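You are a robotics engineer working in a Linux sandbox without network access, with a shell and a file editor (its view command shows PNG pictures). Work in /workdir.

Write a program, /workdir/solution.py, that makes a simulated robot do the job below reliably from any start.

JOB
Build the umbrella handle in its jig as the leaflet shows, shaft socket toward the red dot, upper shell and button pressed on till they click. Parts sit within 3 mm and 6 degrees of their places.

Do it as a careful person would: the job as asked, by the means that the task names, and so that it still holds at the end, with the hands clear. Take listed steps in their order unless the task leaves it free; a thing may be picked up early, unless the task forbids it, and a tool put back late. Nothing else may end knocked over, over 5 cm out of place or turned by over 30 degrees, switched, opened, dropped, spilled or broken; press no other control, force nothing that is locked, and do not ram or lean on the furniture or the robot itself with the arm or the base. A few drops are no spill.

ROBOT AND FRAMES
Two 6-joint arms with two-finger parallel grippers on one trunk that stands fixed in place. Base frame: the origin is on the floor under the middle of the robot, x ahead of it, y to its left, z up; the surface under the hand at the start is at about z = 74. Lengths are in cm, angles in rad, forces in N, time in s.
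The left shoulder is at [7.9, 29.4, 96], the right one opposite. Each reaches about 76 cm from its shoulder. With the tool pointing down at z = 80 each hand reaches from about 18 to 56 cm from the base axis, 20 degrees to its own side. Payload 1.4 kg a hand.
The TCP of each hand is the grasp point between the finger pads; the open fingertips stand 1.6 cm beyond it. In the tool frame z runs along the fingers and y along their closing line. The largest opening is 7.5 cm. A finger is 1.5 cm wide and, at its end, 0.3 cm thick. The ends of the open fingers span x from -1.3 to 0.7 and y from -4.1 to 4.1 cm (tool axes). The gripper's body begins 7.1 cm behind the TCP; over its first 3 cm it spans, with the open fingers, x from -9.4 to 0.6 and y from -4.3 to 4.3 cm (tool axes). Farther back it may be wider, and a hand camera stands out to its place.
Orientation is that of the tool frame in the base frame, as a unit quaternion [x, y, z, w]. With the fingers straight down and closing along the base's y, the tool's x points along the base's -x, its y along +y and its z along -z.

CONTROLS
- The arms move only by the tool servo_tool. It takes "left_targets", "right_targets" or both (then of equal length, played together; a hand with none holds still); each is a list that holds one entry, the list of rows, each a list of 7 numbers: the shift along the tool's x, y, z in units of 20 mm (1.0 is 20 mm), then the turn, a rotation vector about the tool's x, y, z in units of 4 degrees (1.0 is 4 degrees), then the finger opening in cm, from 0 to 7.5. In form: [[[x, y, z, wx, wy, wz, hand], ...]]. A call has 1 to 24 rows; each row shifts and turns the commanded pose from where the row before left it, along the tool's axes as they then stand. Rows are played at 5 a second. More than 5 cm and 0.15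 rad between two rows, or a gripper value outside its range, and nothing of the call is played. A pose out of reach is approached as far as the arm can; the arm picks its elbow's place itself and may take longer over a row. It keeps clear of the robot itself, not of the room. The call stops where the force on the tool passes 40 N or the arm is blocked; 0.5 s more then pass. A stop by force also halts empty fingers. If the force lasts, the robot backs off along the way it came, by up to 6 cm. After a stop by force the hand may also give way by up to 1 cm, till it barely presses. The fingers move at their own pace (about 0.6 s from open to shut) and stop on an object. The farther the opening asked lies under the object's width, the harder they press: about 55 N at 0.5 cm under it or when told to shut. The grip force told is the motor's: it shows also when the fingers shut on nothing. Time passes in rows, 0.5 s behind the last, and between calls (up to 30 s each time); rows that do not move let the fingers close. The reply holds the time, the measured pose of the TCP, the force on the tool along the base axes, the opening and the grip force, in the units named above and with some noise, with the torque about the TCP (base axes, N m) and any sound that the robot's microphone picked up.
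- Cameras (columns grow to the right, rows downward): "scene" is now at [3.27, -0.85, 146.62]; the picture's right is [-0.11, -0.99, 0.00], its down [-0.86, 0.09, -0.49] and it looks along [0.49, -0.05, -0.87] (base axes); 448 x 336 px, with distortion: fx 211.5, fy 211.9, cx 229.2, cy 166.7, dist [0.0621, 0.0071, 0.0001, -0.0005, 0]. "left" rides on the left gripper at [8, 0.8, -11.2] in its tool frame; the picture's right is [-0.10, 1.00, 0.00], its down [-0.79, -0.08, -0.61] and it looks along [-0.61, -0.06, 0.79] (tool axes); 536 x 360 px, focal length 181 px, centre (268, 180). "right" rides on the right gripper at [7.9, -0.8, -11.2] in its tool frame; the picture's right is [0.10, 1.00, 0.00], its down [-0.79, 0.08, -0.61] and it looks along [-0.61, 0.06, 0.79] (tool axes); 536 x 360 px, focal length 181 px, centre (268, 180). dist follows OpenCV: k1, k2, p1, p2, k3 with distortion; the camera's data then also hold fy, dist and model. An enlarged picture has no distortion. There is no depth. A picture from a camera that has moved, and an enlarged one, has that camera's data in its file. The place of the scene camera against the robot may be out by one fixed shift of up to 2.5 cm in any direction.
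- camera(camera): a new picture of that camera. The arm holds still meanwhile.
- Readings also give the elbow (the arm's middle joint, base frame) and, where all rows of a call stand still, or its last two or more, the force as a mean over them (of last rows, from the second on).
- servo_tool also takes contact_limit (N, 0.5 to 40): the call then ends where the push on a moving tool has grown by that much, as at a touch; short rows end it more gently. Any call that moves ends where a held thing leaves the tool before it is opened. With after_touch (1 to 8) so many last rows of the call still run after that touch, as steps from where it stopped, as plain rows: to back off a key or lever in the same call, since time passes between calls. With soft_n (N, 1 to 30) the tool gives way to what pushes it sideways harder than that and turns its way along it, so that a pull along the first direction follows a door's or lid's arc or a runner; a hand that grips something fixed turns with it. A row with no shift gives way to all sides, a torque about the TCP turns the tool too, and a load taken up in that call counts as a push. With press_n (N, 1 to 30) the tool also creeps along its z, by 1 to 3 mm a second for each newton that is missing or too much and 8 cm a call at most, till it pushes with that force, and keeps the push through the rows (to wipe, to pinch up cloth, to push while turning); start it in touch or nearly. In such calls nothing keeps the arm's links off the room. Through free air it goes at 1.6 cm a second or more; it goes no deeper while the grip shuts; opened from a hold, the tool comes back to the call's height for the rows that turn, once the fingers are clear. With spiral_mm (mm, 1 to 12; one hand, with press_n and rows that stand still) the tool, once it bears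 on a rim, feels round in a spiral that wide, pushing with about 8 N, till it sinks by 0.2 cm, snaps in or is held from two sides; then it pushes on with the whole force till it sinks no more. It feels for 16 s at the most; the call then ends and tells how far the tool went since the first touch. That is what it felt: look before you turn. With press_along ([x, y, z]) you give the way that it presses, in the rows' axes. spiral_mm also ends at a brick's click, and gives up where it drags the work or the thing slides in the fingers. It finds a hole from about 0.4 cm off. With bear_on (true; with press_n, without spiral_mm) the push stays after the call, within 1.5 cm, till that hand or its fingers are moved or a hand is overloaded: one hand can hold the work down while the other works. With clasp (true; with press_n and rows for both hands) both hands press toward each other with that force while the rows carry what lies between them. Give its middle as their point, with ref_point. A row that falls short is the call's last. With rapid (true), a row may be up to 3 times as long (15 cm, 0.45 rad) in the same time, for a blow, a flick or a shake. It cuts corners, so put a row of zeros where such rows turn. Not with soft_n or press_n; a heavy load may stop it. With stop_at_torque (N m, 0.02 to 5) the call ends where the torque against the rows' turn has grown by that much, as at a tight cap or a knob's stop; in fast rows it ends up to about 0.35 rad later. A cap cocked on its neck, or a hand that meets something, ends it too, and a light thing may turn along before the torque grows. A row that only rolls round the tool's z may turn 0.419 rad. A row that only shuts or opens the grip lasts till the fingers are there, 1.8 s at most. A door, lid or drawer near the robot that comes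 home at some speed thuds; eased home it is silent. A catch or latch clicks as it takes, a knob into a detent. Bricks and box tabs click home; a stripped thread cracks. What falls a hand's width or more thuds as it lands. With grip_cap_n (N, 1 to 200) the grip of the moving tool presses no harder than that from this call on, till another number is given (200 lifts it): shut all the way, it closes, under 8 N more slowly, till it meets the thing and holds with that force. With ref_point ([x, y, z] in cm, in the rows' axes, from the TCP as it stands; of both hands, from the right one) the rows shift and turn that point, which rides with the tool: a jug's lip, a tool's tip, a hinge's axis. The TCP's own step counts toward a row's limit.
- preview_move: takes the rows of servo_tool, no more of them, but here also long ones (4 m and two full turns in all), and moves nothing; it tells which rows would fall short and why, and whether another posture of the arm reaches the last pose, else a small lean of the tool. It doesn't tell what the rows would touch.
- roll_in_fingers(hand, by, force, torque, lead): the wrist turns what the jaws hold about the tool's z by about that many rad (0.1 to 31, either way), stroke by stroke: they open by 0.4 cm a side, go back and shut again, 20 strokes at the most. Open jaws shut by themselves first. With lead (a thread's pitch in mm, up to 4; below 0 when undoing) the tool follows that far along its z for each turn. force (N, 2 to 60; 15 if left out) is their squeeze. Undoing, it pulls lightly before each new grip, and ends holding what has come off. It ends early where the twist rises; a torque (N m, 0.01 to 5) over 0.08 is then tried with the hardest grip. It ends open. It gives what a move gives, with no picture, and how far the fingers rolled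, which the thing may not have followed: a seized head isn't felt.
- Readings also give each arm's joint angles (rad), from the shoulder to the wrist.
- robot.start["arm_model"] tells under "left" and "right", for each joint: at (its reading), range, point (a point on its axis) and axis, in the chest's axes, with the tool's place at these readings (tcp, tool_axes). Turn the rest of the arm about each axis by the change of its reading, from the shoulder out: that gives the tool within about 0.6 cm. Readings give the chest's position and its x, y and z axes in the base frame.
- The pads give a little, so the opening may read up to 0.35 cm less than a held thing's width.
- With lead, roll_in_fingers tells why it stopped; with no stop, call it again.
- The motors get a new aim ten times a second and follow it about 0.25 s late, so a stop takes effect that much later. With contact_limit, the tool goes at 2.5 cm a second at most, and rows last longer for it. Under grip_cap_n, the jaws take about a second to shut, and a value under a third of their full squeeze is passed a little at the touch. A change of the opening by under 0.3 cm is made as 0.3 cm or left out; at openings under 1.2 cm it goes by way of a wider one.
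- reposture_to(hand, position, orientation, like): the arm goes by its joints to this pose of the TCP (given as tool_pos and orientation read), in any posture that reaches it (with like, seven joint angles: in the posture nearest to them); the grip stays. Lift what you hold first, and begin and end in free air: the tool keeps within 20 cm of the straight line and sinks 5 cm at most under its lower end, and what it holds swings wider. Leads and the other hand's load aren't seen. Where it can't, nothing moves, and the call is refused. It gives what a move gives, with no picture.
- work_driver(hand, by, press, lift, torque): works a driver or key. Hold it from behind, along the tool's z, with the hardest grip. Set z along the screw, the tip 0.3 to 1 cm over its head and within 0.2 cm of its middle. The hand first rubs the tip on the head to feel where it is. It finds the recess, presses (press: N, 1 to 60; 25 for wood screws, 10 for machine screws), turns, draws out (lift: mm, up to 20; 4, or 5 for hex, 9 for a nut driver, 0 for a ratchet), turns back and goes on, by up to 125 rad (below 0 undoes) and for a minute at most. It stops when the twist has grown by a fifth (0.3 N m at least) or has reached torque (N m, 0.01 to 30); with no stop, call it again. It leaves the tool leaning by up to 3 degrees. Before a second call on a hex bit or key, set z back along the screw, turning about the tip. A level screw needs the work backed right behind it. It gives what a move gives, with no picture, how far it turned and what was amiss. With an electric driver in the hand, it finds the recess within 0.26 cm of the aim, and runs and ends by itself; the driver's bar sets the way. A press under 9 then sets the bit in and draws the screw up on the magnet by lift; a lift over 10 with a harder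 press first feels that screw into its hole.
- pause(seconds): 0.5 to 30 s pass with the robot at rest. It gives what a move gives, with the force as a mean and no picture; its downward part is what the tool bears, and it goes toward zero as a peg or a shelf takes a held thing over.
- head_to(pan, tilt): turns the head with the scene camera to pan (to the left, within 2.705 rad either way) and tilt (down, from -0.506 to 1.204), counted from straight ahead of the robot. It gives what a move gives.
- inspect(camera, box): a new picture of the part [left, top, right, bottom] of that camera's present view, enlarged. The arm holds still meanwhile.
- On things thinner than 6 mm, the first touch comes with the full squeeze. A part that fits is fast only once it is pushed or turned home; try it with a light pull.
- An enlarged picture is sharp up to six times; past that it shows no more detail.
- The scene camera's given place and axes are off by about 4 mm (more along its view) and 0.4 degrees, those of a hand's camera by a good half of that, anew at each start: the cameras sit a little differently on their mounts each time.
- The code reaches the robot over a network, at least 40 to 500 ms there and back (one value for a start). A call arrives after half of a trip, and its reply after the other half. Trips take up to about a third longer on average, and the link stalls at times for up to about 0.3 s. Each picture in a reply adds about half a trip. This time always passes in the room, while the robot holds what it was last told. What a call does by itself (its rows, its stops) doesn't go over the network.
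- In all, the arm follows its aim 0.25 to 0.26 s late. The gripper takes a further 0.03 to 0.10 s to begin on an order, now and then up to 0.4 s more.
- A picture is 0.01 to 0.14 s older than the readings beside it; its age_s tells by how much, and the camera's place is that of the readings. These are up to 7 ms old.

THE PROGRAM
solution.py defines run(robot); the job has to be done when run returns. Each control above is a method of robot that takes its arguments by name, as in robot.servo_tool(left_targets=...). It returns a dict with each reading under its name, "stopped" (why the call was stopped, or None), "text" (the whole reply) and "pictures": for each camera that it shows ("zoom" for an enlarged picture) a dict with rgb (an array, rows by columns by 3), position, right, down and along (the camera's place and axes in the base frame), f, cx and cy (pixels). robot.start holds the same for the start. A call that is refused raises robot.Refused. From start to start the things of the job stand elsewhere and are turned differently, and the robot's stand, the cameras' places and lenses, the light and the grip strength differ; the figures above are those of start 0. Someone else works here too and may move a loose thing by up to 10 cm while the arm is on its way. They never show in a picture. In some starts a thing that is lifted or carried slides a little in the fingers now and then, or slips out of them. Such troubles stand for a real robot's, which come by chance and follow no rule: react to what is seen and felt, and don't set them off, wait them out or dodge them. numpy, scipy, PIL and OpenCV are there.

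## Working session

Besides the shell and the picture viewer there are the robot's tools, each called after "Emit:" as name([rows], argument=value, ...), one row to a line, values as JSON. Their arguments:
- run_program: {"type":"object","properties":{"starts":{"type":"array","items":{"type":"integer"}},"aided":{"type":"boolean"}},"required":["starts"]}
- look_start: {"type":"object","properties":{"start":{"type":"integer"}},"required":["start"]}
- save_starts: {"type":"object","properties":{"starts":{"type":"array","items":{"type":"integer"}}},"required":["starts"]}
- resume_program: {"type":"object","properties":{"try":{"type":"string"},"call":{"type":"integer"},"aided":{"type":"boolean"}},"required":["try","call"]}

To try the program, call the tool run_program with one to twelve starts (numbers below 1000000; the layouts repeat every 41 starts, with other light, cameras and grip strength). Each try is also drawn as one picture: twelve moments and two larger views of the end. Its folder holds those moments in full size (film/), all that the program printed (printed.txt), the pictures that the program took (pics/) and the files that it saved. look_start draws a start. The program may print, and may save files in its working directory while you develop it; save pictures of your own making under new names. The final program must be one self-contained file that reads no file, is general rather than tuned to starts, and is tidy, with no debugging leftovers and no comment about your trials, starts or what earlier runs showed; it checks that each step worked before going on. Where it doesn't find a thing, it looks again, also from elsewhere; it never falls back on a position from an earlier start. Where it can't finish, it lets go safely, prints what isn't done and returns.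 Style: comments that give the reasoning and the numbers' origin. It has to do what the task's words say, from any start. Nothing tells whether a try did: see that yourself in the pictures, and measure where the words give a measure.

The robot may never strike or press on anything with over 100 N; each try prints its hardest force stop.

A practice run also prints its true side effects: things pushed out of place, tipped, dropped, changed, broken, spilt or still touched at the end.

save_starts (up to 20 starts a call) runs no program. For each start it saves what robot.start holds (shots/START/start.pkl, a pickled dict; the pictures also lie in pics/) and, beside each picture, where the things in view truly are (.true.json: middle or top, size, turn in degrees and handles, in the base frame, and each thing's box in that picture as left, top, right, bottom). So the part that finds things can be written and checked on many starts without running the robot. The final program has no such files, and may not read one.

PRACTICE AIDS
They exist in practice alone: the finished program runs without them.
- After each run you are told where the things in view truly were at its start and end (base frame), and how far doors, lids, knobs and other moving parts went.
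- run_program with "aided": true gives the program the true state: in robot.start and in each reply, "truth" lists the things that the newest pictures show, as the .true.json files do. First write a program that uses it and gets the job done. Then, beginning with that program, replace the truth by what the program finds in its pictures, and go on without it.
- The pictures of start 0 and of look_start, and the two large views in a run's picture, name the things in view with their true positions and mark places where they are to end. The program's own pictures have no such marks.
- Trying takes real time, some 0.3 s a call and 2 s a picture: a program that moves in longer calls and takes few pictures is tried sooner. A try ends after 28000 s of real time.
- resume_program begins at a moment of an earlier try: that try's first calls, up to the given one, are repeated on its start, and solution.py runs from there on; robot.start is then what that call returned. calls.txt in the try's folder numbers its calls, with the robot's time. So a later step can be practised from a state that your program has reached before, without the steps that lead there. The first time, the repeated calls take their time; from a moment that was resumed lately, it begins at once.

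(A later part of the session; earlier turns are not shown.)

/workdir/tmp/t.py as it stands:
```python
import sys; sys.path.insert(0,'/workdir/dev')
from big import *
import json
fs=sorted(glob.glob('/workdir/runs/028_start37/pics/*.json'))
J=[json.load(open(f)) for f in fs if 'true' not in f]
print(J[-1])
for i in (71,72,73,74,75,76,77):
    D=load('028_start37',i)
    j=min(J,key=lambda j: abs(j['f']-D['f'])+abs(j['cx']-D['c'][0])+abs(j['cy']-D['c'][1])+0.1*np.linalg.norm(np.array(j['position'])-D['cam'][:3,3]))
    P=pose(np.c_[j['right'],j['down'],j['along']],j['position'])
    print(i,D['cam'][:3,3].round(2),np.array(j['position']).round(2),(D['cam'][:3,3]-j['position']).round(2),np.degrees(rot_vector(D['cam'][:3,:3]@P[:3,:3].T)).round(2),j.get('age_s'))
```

View /workdir/tmp/a.png

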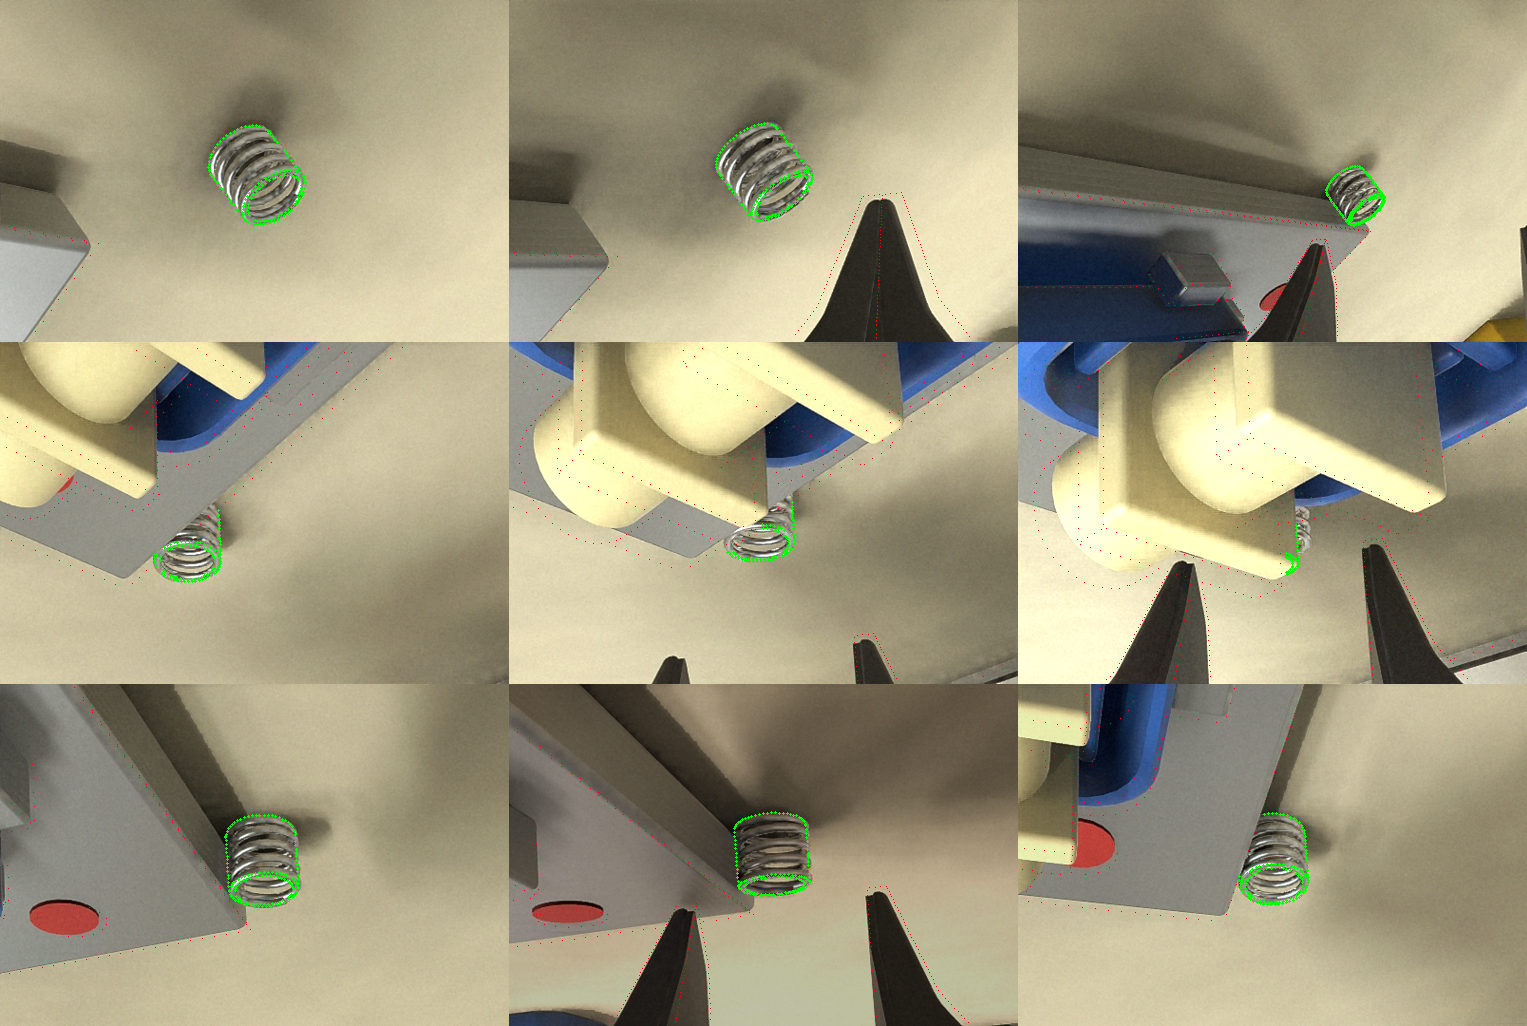

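```bash
cd /workdir; grep -E 'strap eye +(BAD|ok)' runs/041_start74/log.txt | sed -n '8,40p' | cut -c1-150; cd dev; rm -f ../tmp/a.png; python big.py 041_start74 70,80,75,82,72,74 3 0.95
```

```text
[ 163   345.3] #067 left  strap eye    ok  sup 0.83 col 0.35 share 0.69 chi   0.2 d 16 off [0.001 0.002 0.001] [-0.   0.1  0.1] 
[ 176   370.9] #070 left  strap eye    BAD sup 0.49 col 0.39 share 0.25 chi   0.9 d 27 off [-0.093 -0.084  0.283] [-0.1  2.2  2.4] 
[ 211   481.3] #075 left  strap eye    BAD sup 0.20 col 0.10 share 0.94 chi  13.9 d 20 off [0.903 1.038 0.187] [ 0.1 -0.5 -1.5] 
[ 212   481.3] #076 left  strap eye    BAD sup 0.24 col 0.08 share 0.90 chi  11.7 d 20 off [1.723 0.232 0.416] [ 0.5  0.2 -0.4] 
[ 248   576.9] #080 right strap eye    BAD sup 0.57 col 0.95 share 0.47 chi   1.5 d 16 off [ 0.123  0.051 -0.123] [ 4.1 -3.   4. ] 
[ 277   732.0] #082 left  strap eye    BAD sup 0.33 col 0.34 share 1.00 chi   9.0 d 18 off [-0.277 -0.076  0.945] [-0.6  3.1  0.3] 
[ 278   732.0] #083 left  strap eye    BAD sup 0.41 col 0.37 share 1.00 chi   8.1 d 19 off [-0.258 -0.31   0.915] [ 1.3  5.5 -0.4] 
[ 310   799.6] #086 left  strap eye    BAD sup 0.68 col 0.94 share 0.48 chi   0.2 d 24 off [ 0.008  0.128 -0.074] [-0.6 -1.7 -0.5] 
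[ 319   852.9] #088 right strap eye    ok  sup 0.83 col 0.81 share 0.58 chi   0.8 d 23 off [-0.022 -0.003  0.059] [-5.1  0.7 -0.5] 
[ 327   916.5] #089 left  strap eye    BAD sup 0.40 col 0.58 share 0.81 chi   1.6 d 17 off [-0.238 -0.067  0.296] [-0.3 -1.2 -0. ] 
[ 328   916.5] #090 left  strap eye    BAD sup 0.44 col 0.68 share 0.93 chi   4.6 d 17 off [-0.235  0.124  0.547] [-0.8 -7.  -1.3] 
[ 357   990.3] #094 left  strap eye    BAD sup 0.39 col 0.13 share 0.13 chi   2.4 d 22 off [-0.331  0.101 -0.468] [-3.1  0.6  0.4] 
[ 362  1021.2] #096 left  strap eye    ok  sup 0.83 col 0.60 share 0.14 chi   1.8 d 21 off [-0.099 -0.129 -0.154] [-2.9 -3.4 -5.3] 
[ 370  1068.9] #099 left  strap eye    ok  sup 0.73 col 0.87 share 0.91 chi   0.1 d 14 off [ 0.002  0.067 -0.029] [0.2 0.5 1.8] 
[ 375  1110.9] #100 left  strap eye    BAD sup 0.47 col 0.65 share 0.81 chi   2.0 d 21 off [ 0.262  0.212 -0.102] [-0.3 -0.1  0.9] 
[ 376  1110.9] #101 left  strap eye    BAD sup 0.66 col 0.55 share 0.84 chi   1.8 d 21 off [0.213 0.325 0.021] [ 0.5 -0.8  2.5] 
[ 387  1138.4] #104 left  strap eye    ok  sup 0.77 col 0.71 share 0.71 chi   1.3 d 19 off [0.038 0.125 0.095] [-0.5  2.8 -5.5] 
[ 391  1173.8] #105 left  strap eye    BAD sup 0.45 col 0.63 share 0.61 chi   1.3 d 16 off [-0.034 -0.162 -0.05 ] [-1.   3.4 -1.9] 
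[ 392  1173.8] #106 left  strap eye    BAD sup 0.48 col 0.66 share 0.58 chi   0.4 d 16 off [-0.049 -0.211 -0.004] [-0.1  1.6 -1.4] 
[ 428  1286.1] #111 left  strap eye    ok  sup 0.74 col 0.84 share 0.83 chi   0.1 d 16 off [0.015 0.089 0.053] [ 0.7 -0.9  1. ] 
[ 436  1344.3] #112 right strap eye    BAD sup 0.36 col 0.41 share 0.88 chi   4.4 d 18 off [ 0.593 -0.286 -0.012] [0.1 1.  0.5] 
[ 437  1344.3] #113 right strap eye    BAD sup 0.48 col 0.52 share 0.88 chi   5.3 d 19 off [ 0.599 -0.386 -0.13 ] [-0.5 -1.5  4.7] 
[ 495  1530.9] #120 left  strap eye    BAD sup 0.70 col 0.33 share 0.32 chi   0.7 d 26 off [-0.164  0.22   0.015] [-0.2  0.8  2.6] 
[ 520  1620.2] #123 left  strap eye    ok  sup 0.91 col 0.91 share 0.07 chi   1.4 d 22 off [-0.01  -0.067  0.051] [ 2.5 -5.  -3.6] 
[ 524  1660.9] #124 left  strap eye    BAD sup 0.30 col 0.05 share 0.75 chi  32.9 d 19 off [ 0.491 -1.083 -2.048] [ 1.3 -0.1 -1.7] 
[ 525  1660.9] #125 left  strap eye    BAD sup 0.34 col 0.06 share 0.83 chi  25.5 d 18 off [ 0.373 -1.458 -1.957] [-6.7  1.9 -1.5] 
[ 536  1686.3] #128 left  strap eye    BAD sup 0.67 col 0.84 share 0.52 chi   0.0 d 24 off [ 0.001 -0.002  0.002] [-0.6 -0.2 -0. ] 
[ 557  1749.1] #130 left  strap eye    ok  sup 0.80 col 0.73 share 0.23 chi   0.8 d 21 off [-0.055 -0.069 -0.085] [-4.4  0.3  1.6] 
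[ 564  1794.4] #133 left  strap eye    BAD sup 0.62 col 0.95 share 0.12 chi   0.1 d 19 off [-0.048 -0.08  -0.015] [-0.6  1.2 -0.6] 
[ 584  1850.0] #135 right strap eye    ok  sup 0.70 col 0.75 share 0.32 chi   0.0 d 19 off [-0.003 -0.008  0.013] [-0.8 -0.1  0.5] 
[ 590  1905.4] #136 left  strap eye    BAD sup 0.44 col 0.50 share 0.87 chi   3.2 d 19 off [-0.171 -0.392  0.472] [-0.3 -1.3 -2.9] 
[ 591  1905.4] #137 left  strap eye    BAD sup 0.47 col 0.50 share 0.86 chi   2.6 d 19 off [-0.166 -0.401  0.412] [-0.  -4.5 -2.5] 
[ 626  2004.4] #141 right strap eye    ok  sup 0.84 col 0.85 share 0.43 chi   0.0 d 21 off [ 0.023 -0.038 -0.034] [ 0.  -0.5  0.4] 
```

View /workdir/tmp/a.png

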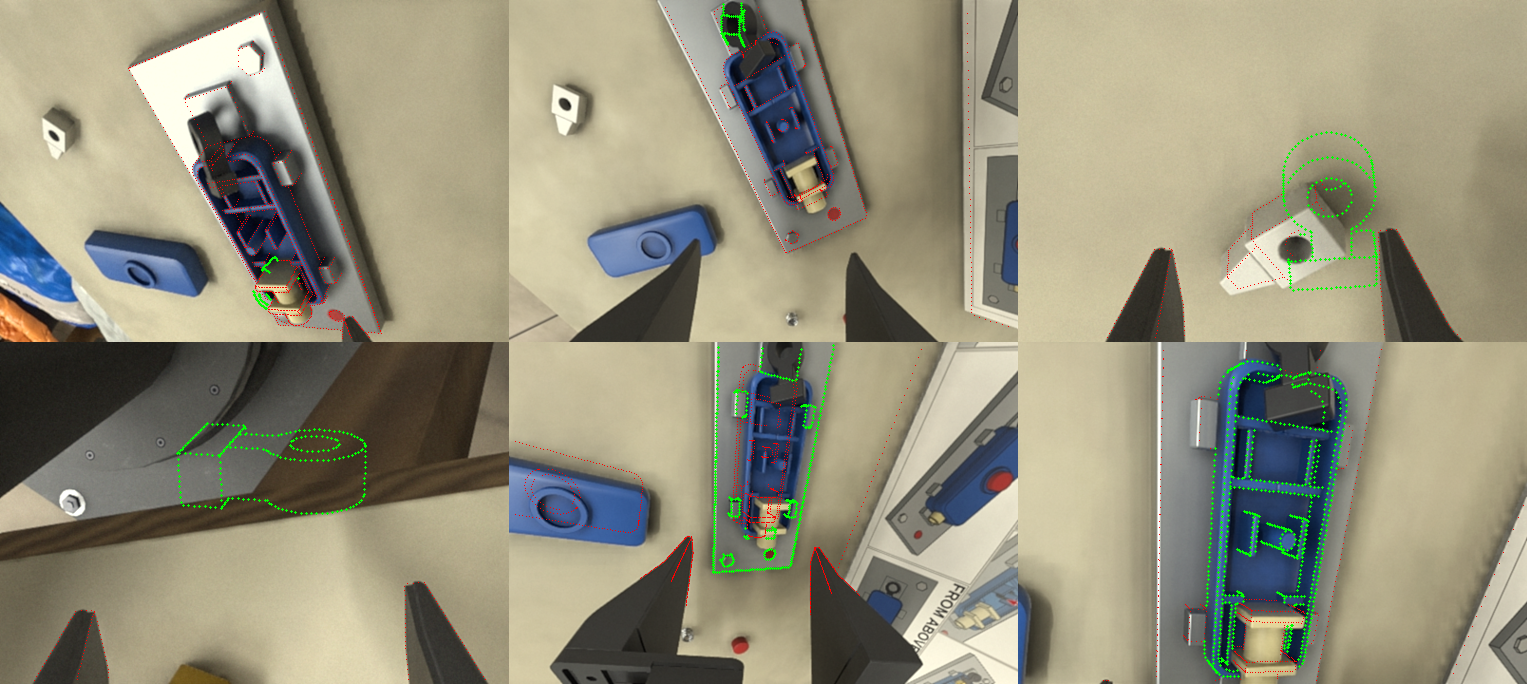

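```bash
cd /workdir; ls; wc -l src/*.py; df -h . | tail -1
```

```text
bak
build.sh
dev
lg.sh
log.txt
mk.sh
mont.py
ov
pics
res.sh
runs
shots
sm.sh
solution.py
src
start0
tmp
     8 src/00_header.py
    69 src/10_geometry.py
   157 src/20_shapes.py
   118 src/30_parts.py
    79 src/35_steps.py
   367 src/40_vision.py
    93 src/50_belief.py
   292 src/60_arms.py
   443 src/70_room.py
   245 src/75_plans.py
   544 src/80_job.py
  2415 total
/dev/vda        252G   45G   38G  55% /
```

```bash
cd /workdir; cat src/00_header.py src/10_geometry.py src/20_shapes.py src/30_parts.py src/35_steps.py
```

```text
"""Assembles the umbrella handle in its jig."""

import itertools

import cv2
import numpy as np
from scipy.spatial.transform import Rotation

# ----------------------------------------------------------------------------
# Poses (4 x 4 matrices; cm and rad)
# ----------------------------------------------------------------------------

def unit(v):
    return v / np.maximum(np.linalg.norm(v, axis=-1, keepdims=True), 1e-12)


def skew(v):
    return np.array([[0, -v[2], v[1]], [v[2], 0, -v[0]], [-v[1], v[0], 0.0]])


def rot(vector):
    return cv2.Rodrigues(np.asarray(vector, float))[0]


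def rot_vector(matrix):
    return Rotation.from_matrix(matrix).as_rotvec()


def pose(matrix=None, place=(0, 0, 0)):
    out = np.eye(4)
    out[:3, 3] = place
    if matrix is not None:
        out[:3, :3] = matrix
    return out


def shift(x=0.0, y=0.0, z=0.0):
    return pose(None, (x, y, z))


def turn(x=0.0, y=0.0, z=0.0):
    return pose(rot((x, y, z)))


def inverse(t):
    return pose(t[:3, :3].T, -t[:3, :3].T @ t[:3, 3])


def apply(t, points):
    return np.asarray(points) @ t[:3, :3].T + t[:3, 3]


def nudge(six):
    """The small motion [shift, rotation vector] as a pose."""
    return pose(rot(six[3:]), six[:3])


def between(a, b):
    """The motion from pose a to pose b in a's axes: a @ nudge(result) == b."""
    d = inverse(a) @ b
    return np.r_[d[:3, 3], rot_vector(d[:3, :3])]


def adjoint(t):
    """Carries a small motion from the axes of t into those that t is given in."""
    r = t[:3, :3]
    return np.block([[r, skew(t[:3, 3]) @ r], [np.zeros((3, 3)), r]])


def yaw_of(t):
    return np.arctan2(t[1, 0] - t[0, 1], t[0, 0] + t[1, 1])


def tilt_of(t):
    return np.arccos(np.clip(t[2, 2], -1, 1))


# ----------------------------------------------------------------------------
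# Shapes: unions of convex prisms, some with prisms cut out of them
# ----------------------------------------------------------------------------

class Prism:
    """A convex outline drawn out from z0 to z1 in its own frame.

    bevel is the radius of its edges: one for all, or (bottom, top, upright).
    """

    def __init__(self, outline, z0, z1, frame=np.eye(4), bevel=0.0, cuts=()):
        outline = np.asarray(outline, float)
        self.bevel, self.cuts = np.broadcast_to(bevel, 3), cuts
        self.low, self.high = (apply(frame, np.c_[outline, np.full(len(outline), z)])
                               for z in (z0, z1))
        self.axis = frame[:3, 2]
        self.sides = np.cross(unit(np.roll(self.low, -1, 0) - self.low), self.axis)
        self.sides *= np.sign(self.sides[0] @ (self.low[0] - self.low.mean(0)))
        self.normals = np.vstack([self.sides, self.axis, -self.axis])
        self.offsets = np.sum(self.normals * np.vstack([self.low, self.high[0], self.low[0]]), 1)

    def depth(self, points):
        """Distance outside the nearest face; negative inside."""
        out = (points @ self.normals.T - self.offsets).max(1)
        for cut in self.cuts:
            out = np.maximum(out, -cut.depth(points))
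        return out

    def span(self, origin, rays):
        """Where each line origin + t * ray enters and leaves the uncut prism."""
        rate = rays @ self.normals.T
        rate[np.abs(rate) < 1e-9] = 1e-9
        t = (self.offsets - self.normals @ origin) / rate
        return np.where(rate < 0, t, -np.inf).max(1), np.where(rate > 0, t, np.inf).min(1)

    def first_hit(self, origin, rays):
        """The t at which each line first meets material, or infinity."""
        near, far = self.span(origin, rays)
        holes = [cut.span(origin, rays) for cut in self.cuts]
        for enter, leave in holes * len(holes):
            near = np.where((enter <= near + 1e-6) & (leave > near), leave, near)
        return np.where((near < far - 1e-5) & (far > 0), near, np.inf)

    def edge_rows(self, spacing):
        """Points along all edges, as rows [point, tangent, normal 1, normal 2, bevel]."""
        rows = []
        ring = np.roll(self.low, -1, 0) - self.low
        ends = np.r_[0, np.cumsum(np.linalg.norm(ring, axis=1))]
        count = int(np.ceil(ends[-1] / spacing))
        for along in (np.arange(count) + 0.5) * ends[-1] / count:
            i = np.searchsorted(ends, along) - 1
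            for rim, cap, bevel in zip((self.low, self.high), (-self.axis, self.axis), self.bevel):
                point = rim[i] + unit(ring[i]) * (along - ends[i])
                rows.append(np.r_[point, unit(ring[i]), self.sides[i], cap, bevel])
        count = int(np.ceil(np.linalg.norm(self.high[0] - self.low[0]) / spacing))
        for i, (low, high) in enumerate(zip(self.low, self.high)):
            for part in (np.arange(count) + 0.5) / count:
                rows.append(np.r_[low + part * (high - low), self.axis,
                                  self.sides[i - 1], self.sides[i], self.bevel[2]])
        return rows


def rectangle(x0, x1, y0, y1):
    return [(x0, y0), (x1, y0), (x1, y1), (x0, y1)]


def circle(x, y, radius, corners=32, start=0.0):
    angles = start + np.arange(corners) * 2 * np.pi / corners
    return np.c_[x + radius * np.cos(angles), y + radius * np.sin(angles)]


def rounded(half_x, half_y, radius):
    arcs = []
    for quarter, (sx, sy) in enumerate(((1, 1), (-1, 1), (-1, -1), (1, -1))):
        angles = (quarter + np.linspace(0, 1, 7)) * np.pi / 2
        arcs.append(np.c_[sx * (half_x - radius) + radius * np.cos(angles),
                          sy * (half_y - radius) + radius * np.sin(angles)])
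    return np.vstack(arcs)


def box(x0, x1, y0, y1, z0, z1, **more):
    return Prism(rectangle(*sorted((x0, x1)), *sorted((y0, y1))), z0, z1, **more)


class Shape:
    """A rigid body: tells which of its edges a camera sees and what it hides.

    trusted picks, from an array of points, those whose edges are good to measure by.
    """

    def __init__(self, prisms, spacing, trusted=lambda points: True):
        self.prisms = prisms
        self.corners = np.vstack([np.vstack([p.low, p.high]) for p in prisms])
        self.low, self.high = self.corners.min(0), self.corners.max(0)
        self.middle = (self.low + self.high) / 2
        self.radius = np.linalg.norm(self.corners - self.middle, axis=1).max()
        rows = np.array([row for p in prisms for q in (p, *p.cuts) for row in q.edge_rows(spacing)])
        point, tangent, one, two = (rows[:, i:i + 3] for i in (0, 3, 6, 9))
        # Faces that meet at under 25 degrees are facets of one round surface.
        smooth = np.sum(one * two, 1) > 0.9
        # Of the four quarters round a true edge, one or three hold material;
        # edges that are buried or cut away fail this test.
        into_two, into_one = unit(np.cross(tangent, one)), unit(np.cross(tangent, two))
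        into_two *= np.sign(np.sum(into_two * two, 1))[:, None]
        into_one *= np.sign(np.sum(into_one * one, 1))[:, None]
        signs = np.array([(-1, -1), (-1, 1), (1, -1), (1, 1)])
        full = np.array([self.depth(point + 0.01 * (a * into_one + b * into_two)) < 0
                         for a, b in signs]).T
        convex, concave = full.sum(1) == 1, full.sum(1) == 3
        outward = np.where(convex[:, None], -signs[full.argmax(1)], signs[full.argmin(1)])
        on_skin = (self.depth(point - 0.01 * one) < 0) & (self.depth(point + 0.01 * one) > 0)
        outward[smooth] = 1
        keep = np.where(smooth, on_skin, convex | concave) & trusted(point)
        self.point, self.tangent = point[keep], tangent[keep]
        self.one, self.two = (one * outward[:, :1])[keep], (two * outward[:, 1:])[keep]
        self.smooth, self.concave = smooth[keep], (concave & ~smooth)[keep]
        self.bevel = np.where(convex & ~smooth, rows[:, 12], 0)[keep]

    def depth(self, points):
        return np.min([p.depth(points) for p in self.prisms], 0)

    def gap(self, points, most):
        """The depth of the points within most of the bounding box; of the others, their distance from it."""
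        out = np.maximum(self.low - points, points - self.high).max(-1)
        near = out < most
        out[near] = self.depth(points[near])
        return out

    def first_hit(self, origin, rays):
        return np.min([p.first_hit(origin, rays) for p in self.prisms], 0)

    def edges_from(self, eye):
        """The edge points seen from eye, their tangents, outward normals and kind."""
        sight = unit(eye - self.point)
        facing_one, facing_two = np.sum(self.one * sight, 1), np.sum(self.two * sight, 1)
        contour = ((facing_one > 0) != (facing_two > 0)) & ~self.concave
        crease = (np.minimum(facing_one, facing_two) > 0.15) & ~self.smooth
        take = contour | crease
        sight, contour, tangent = sight[take], contour[take], self.tangent[take]
        one, two, corner = self.one[take], self.two[take], self.point[take]
        middle = unit(one + two)
        across = unit(np.cross(tangent, sight))
        across *= np.where(np.sum(across * middle, 1) < 0, -1, 1)[:, None]
        # A rounded edge shows where its little cylinder turns away from the eye.
        axis = -(one + two) / (1 + np.sum(one * two, 1))[:, None]
        point = corner + self.bevel[take, None] * (axis + np.where(contour[:, None], across, middle))
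        probe = corner + 0.02 * np.where(contour[:, None], across, middle)
        hit = self.first_hit(eye, probe - eye)
        seen = hit > 0.995
        kind = np.where(contour, np.where(np.isinf(hit), OUTLINE, STEP), CREASE)
        return point[seen], tangent[seen], across[seen], kind[seen]


# An outline has the background behind it, a step more of the same body.
OUTLINE, STEP, CREASE = range(3)


# ----------------------------------------------------------------------------
# The things of the job. Sizes are those of the parts themselves, in cm. Each
# has z = 0 at its foot and +x toward the red dot once it is in its place.
# ----------------------------------------------------------------------------

TABLE = 74.0
# Frames that lay a prism's axis along x (outline in y, z) or y (outline in x, z).
ALONG_X = pose(np.array([[0, 0, 1], [1, 0, 0], [0, 1, 0]]))
ALONG_Y = pose(np.array([[1, 0, 0], [0, 0, 1], [0, 1, 0]]))

# Colours relative to the bare table's, which cancels light and colour cast:
# the middle and spread of log(red / green), log(blue / green), log(brightness).
BARE = (0, 0, 0), (0.02, 0.035, 0.25)
GREY = (-0.08, 0.14, -0.3), (0.035, 0.05, 0.3)
BLUE = (-0.5, 0.7, -0.8), (0.22, 0.2, 0.6)
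CREAM = (0.015, -0.12, -0.15), (0.03, 0.05, 0.4)
BLACK = (-0.03, 0.08, -1.3), (0.08, 0.15, 0.3)
YELLOW = (0.16, -0.95, -0.3), (0.08, 0.35, 0.4)
STEEL = (-0.035, 0.12, -0.35), (0.03, 0.05, 0.45)
WHITE = (-0.03, 0.12, 0.1), (0.03, 0.045, 0.3)
PAPER = (-0.025, 0.1, 0.2), (0.03, 0.04, 0.25)
RED = (0.85, 0.08, -0.8), (0.25, 0.2, 0.5)


class Part(Shape):
    """A shape with a name and colour; turns says how often it repeats about z (0: round).

    Turned end for end about x = pivot, it is most easily mistaken for itself.
    """

    def __init__(self, name, colour, prisms, spacing, turns=1, pivot=0.0, **more):
        super().__init__(prisms, spacing, **more)
        self.name, self.colour, self.turns = name, colour, turns
        self.twin = shift(2 * pivot) @ turn(z=np.pi)


def tube(x, outer, inner, z0, z1, **more):
    return Prism(circle(x, 0, outer), z0, z1, cuts=[Prism(circle(x, 0, inner), z0, z1)], **more)


def mirrored(x0, x1, y0, y1, z0, z1):
    return [box(x0, x1, side * y0, side * y1, z0, z1, bevel=0.04) for side in (1, -1)]


# The jig's z = 0 is the top of its plate. Its polished sides mirror the table,
# so only the edges from there up can be seen.
JIG_PLATE = 1.0
RED_DOT = (7.05, 1.25, 0.0)
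JIG = Part('jig', GREY, [
    box(-8.48, 8.48, -3.56, 3.56, -0.09, -0.06),
    box(4.68, 5.4, -1.2, 1.2, -0.08, 0.57, bevel=0.06),
    box(-6.8, -4.68, -1.2, 1.2, -0.08, 0.35, bevel=0.06),
    Prism(circle(*RED_DOT[:2], 0.5), -0.08, 0.02),
    Prism(circle(-7.33, 2.5, 0.54, 6, np.pi / 6), -0.08, 0.26),
    Prism(circle(7.33, -2.5, 0.54, 6, np.pi / 6), -0.08, 0.26),
    *mirrored(2.43, 3.59, 1.97, 2.59, -0.08, 0.76),
    *mirrored(-3.59, -2.43, 1.97, 2.59, -0.08, 0.76)], 0.2)

LOWER = Part('lower shell', BLUE, [
    Prism(rounded(4.6, 1.895, 0.7), 0, 1.37, bevel=(0.35, 0.08, 0), cuts=[
        Prism(rounded(4.35, 1.68, 0.57), 0.33, 1.37),
        box(-4.6, -4.35, -0.45, 0.45, 0.33, 1.37),
        box(4.35, 4.6, -0.75, 0.75, 0.68, 1.37)]),
    Prism(circle(-0.3, 0, 0.3, 24), 0.2, 2.38, bevel=0.12),
    box(-3.35, -3.1, -1.7, 1.7, 0.2, 1.09, bevel=0.05),
    box(-1.82, -1.57, -1.7, 1.7, 0.2, 1.09, bevel=0.05),
    *mirrored(-3.1, -1.82, 0.96, 1.15, 0.2, 1.09),
    *mirrored(-0.89, 0.29, 0.76, 0.95, 0.2, 1.67),
    *mirrored(1.66, 1.94, 0.8, 1.7, 0.2, 1.09),
    *mirrored(1.94, 4.19, 1.06, 1.24, 0.2, 1.09)], 0.15)

SOCKET = Part('shaft socket', CREAM, [
    box(-1.7, -1.3, -1, 1, 0, 2, bevel=0.08),
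    box(0.055, 0.465, -1, 1, 0, 2, bevel=0.08),
    Prism(circle(0, 1, 0.705), -1.6, 1.71, ALONG_X, 0.08,
          cuts=[Prism(circle(0, 1, 0.5), 0.5, 1.71, ALONG_X)])], 0.1, pivot=-0.62)

EYE = Part('strap eye', BLACK, [
    box(0.775, 1.57, -0.895, 0.895, 0, 0.98, bevel=0.08),
    box(-0.2, 0.9, -0.4, 0.4, 0, 0.97, bevel=0.08),
    tube(-0.68, 0.895, 0.435, 0, 0.97, bevel=0.08)], 0.1)

BLOCK = Part('lock block', YELLOW, [box(-0.595, 0.595, -0.897, 0.897, 0, 1.68, bevel=0.07)], 0.08, turns=2)

# The coil is taken as the tube that it winds round.
SPRING = Part('spring', STEEL, [tube(0, 0.506, 0.423, 0.02, 0.91, bevel=0.04)], 0.06, turns=0)

CATCH = Part('catch', WHITE, [
    box(-1.303, 0.303, -0.703, 0.703, 0.01, 1, bevel=0.055, cuts=[Prism(circle(-0.5, 0, 0.347, 24), 0, 1)]),
    Prism([(0.2, -0.535), (1.295, -0.205), (1.295, 0.205), (0.2, 0.535)], 0.01, 0.99, bevel=0.055)],
    0.08, pivot=-0.5)

UPPER = Part('upper shell', BLUE, [
    Prism(rounded(4.6, 1.89, 0.68), 0.05, 1.6, bevel=(0.05, 0.37, 0), cuts=[
        Prism(rounded(4.37, 1.67, 0.5), 0, 1.37),
        box(4.37, 4.6, -0.74, 0.74, 0, 0.71)]),
    tube(-0.3, 1.21, 0.93, 1.4, 2.0, bevel=0.02)], 0.15)

BUTTON = Part('button', RED, [Prism(circle(0, 0, 0.894), 0.04, 1.13, bevel=(0.08, 0.1, 0))], 0.08, turns=0)

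# The leaflet is an A3 sheet on a stand; its frame is the middle of its lower edge.
LEAFLET = Part('leaflet', PAPER, [Prism([(0, 0), (19.3, 0), (15.2, 26.3)], -21.2, 21.2, ALONG_X)], 0.5,
               trusted=lambda p: p[:, 1] < 0.58 * p[:, 2] + 0.1)


def finger(side):
    """One finger in tool axes, moved so that its pad lies in y = 0."""
    flip = np.diag([1, side, 1, 1.0])
    back = Prism([(-0.5, 1.6), (-2.62, -1), (-4.8, -3), (-9.4, -6), (-9.4, 1.6)], 0, 3.1, flip @ ALONG_Y)
    blade = [(0, 1.6), (0.283, 1.6), (0.763, -1.09), (0.763, -6.5), (0, -6.5)]
    root = [(0, -1.09), (0.763, -1.09), (3.025, -6.5), (0, -6.5)]
    prisms = [Prism(outline, -9.4, 0.6, flip @ ALONG_X, cuts=[back]) for outline in (blade, root)]
    # Only the tip and the straight front are modelled closely enough to measure by.
    return Shape(prisms, 0.08, lambda p: (p[:, 2] > -1) | ((p[:, 2] > -2.6) & (p[:, 0] > 0)))


FINGERS = {side: finger(side) for side in (1, -1)}

class Grip:
    """A way to take a part: the jaws close round (x, 0), across it or end to end.

    tips is the fingertips' height over the part's foot. lift is how far over
    its seat the part is let go, so that the fingers stay clear of the shell.
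    """

    def __init__(self, x, width, tips, lift, end_to_end=False):
        self.x, self.width, self.tips, self.lift = x, width, tips, lift
        self.yaw = np.pi / 2 * end_to_end

    def hand(self, yaw, pitch):
        """The hand's pose in the part's frame; pitch leans the hand toward its camera."""
        lean = turn(y=-pitch) @ np.diag([-1, 1, -1, 1.0])
        pad = apply(lean, PAD)
        lowest = pad[:, 2].min()
        middle = pad[pad[:, 2] < lowest + 0.5, 0].mean()
        return shift(self.x) @ turn(z=self.yaw + yaw) @ shift(-middle, 0, self.tips - lowest) @ lean


# Points on the end of a pad in tool axes: 1.05 cm wide at the tip, the back at 45 degrees.
PAD = np.array([(x, 0, z) for z in np.arange(1.6, 0, -0.05) for x in np.arange(0.6, z - 2.06, -0.05)])


class Step:
    """One step of the leaflet: part goes onto base at seat.

    entry is the height over the seat at which it first may touch something;
    with one_rim, there is no other height at which it can get stuck. A part
    that clicks is first pressed on while held, with up to that many newtons.
    """

    def __init__(self, part, base, seat, entry, grips, one_rim=False, clicks=0):
        self.part, self.base, self.seat = part, base, shift(*seat)
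        self.entry, self.grips, self.one_rim, self.clicks = entry, grips, one_rim, clicks


STEPS = [
    Step(LOWER, JIG, (0, 0, 0), 0.75, [Grip(0, 3.8, 0.4, 0)]),
    Step(SOCKET, LOWER, (3.75, 0, 0.38), 0.75, [Grip(0, 3.4, 1.0, 0.05, True), Grip(0.26, 2, 1.05, 0.25)]),
    Step(EYE, LOWER, (-5.03, 0, 0.38), 1.0, [Grip(-0.8, 1.8, 0.3, 0)]),
    Step(BLOCK, LOWER, (-2.46, 0, 0.38), 0.75, [Grip(0, 1.8, 0.9, 0.3), Grip(0, 1.2, 0.9, 0.3, True)]),
    Step(SPRING, LOWER, (-0.3, 0, 0.38), 2.0, [Grip(0, 1.05, 0.25, 1.25)], one_rim=True),
    Step(CATCH, LOWER, (0.2, 0, 1.28), 1.1, [Grip(-0.5, 1.4, 0.35, 0.25)], one_rim=True),
    Step(UPPER, LOWER, (0, 0, 1.33), 0.7, [Grip(0, 3.8, 0.4, 0)], clicks=24),
    Step(BUTTON, UPPER, (-0.3, 0, 1.58), 0.42, [Grip(0, 1.8, 0.6, 0.1)], clicks=14)]


def diameters(centre, width, frame=np.eye(4), count=8):
    """The pinches across something round, whose axis is the frame's z."""
    return [(centre, frame[:3, :3] @ (np.cos(a), np.sin(a), 0), width) for a in np.arange(count) * np.pi / count]


# Where else a part can be pinched to fetch or right it: middle, closing line and width.
X, Y, Z = np.eye(3)
PINCHES = {
    LOWER: [((x, 0, 0.85), Y, 3.8) for x in (-3, -1.5, 0, 1.5, 3)] + diameters((-0.3, 0, 2.15), 0.6),
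    SOCKET: [((x, 0, 1), line, 2) for x in (-1.5, 0.26) for line in (Y, Z)] + [((0, 0, 1), X, 3.4)]
            + diameters((1.2, 0, 1), 1.4, ALONG_X, 6),
    EYE: [((1.17, 0, 0.7), Y, 1.8), ((0, 0, 0.7), X, 3.15)] + diameters((-0.68, 0, 0.7), 1.8),
    BLOCK: [((0, 0, z), line, width) for z in (0.85, 1.2) for line, width in ((X, 1.2), (Y, 1.8))],
    SPRING: diameters((0, 0, 0.6), 1.05, count=16),
    CATCH: [((-0.5, 0, 0.7), Y, 1.4), ((0, 0, 0.7), X, 2.6)],
    UPPER: [((x, 0, 0.8), Y, 3.8) for x in (-3, -1.5, 0, 1.5, 3)] + diameters((-0.3, 0, 1.95), 2.42),
    BUTTON: diameters((0, 0, 0.75), 1.8, count=16)}


def resting(part, x=0.0, y=0.0):
    """The part rolled about x or y by so many quarter turns, lying with its middle over the origin."""
    rolled = turn(x * np.pi / 2, y * np.pi / 2)
    return shift(*-apply(rolled, part.middle)[:2], -apply(rolled, part.corners)[:, 2].min()) @ rolled


# How else than upright a part may come to rest after a fall, as far as it looks different then.
TUMBLED = {part: [resting(part, *turns) for turns in ways] for part, ways in {
    LOWER: [(1, 0)], SOCKET: [(0, -1)], EYE: [(1, 0)], BLOCK: [(0, 1), (1, 0)], SPRING: [(1, 0)],
    CATCH: [(1, 0)], UPPER: [(1, 0), (2, 0)], BUTTON: [(1, 0)], JIG: []}.items()}
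# These are the same upside down.
REVERSIBLE = (SOCKET, EYE, BLOCK, SPRING, CATCH)
```

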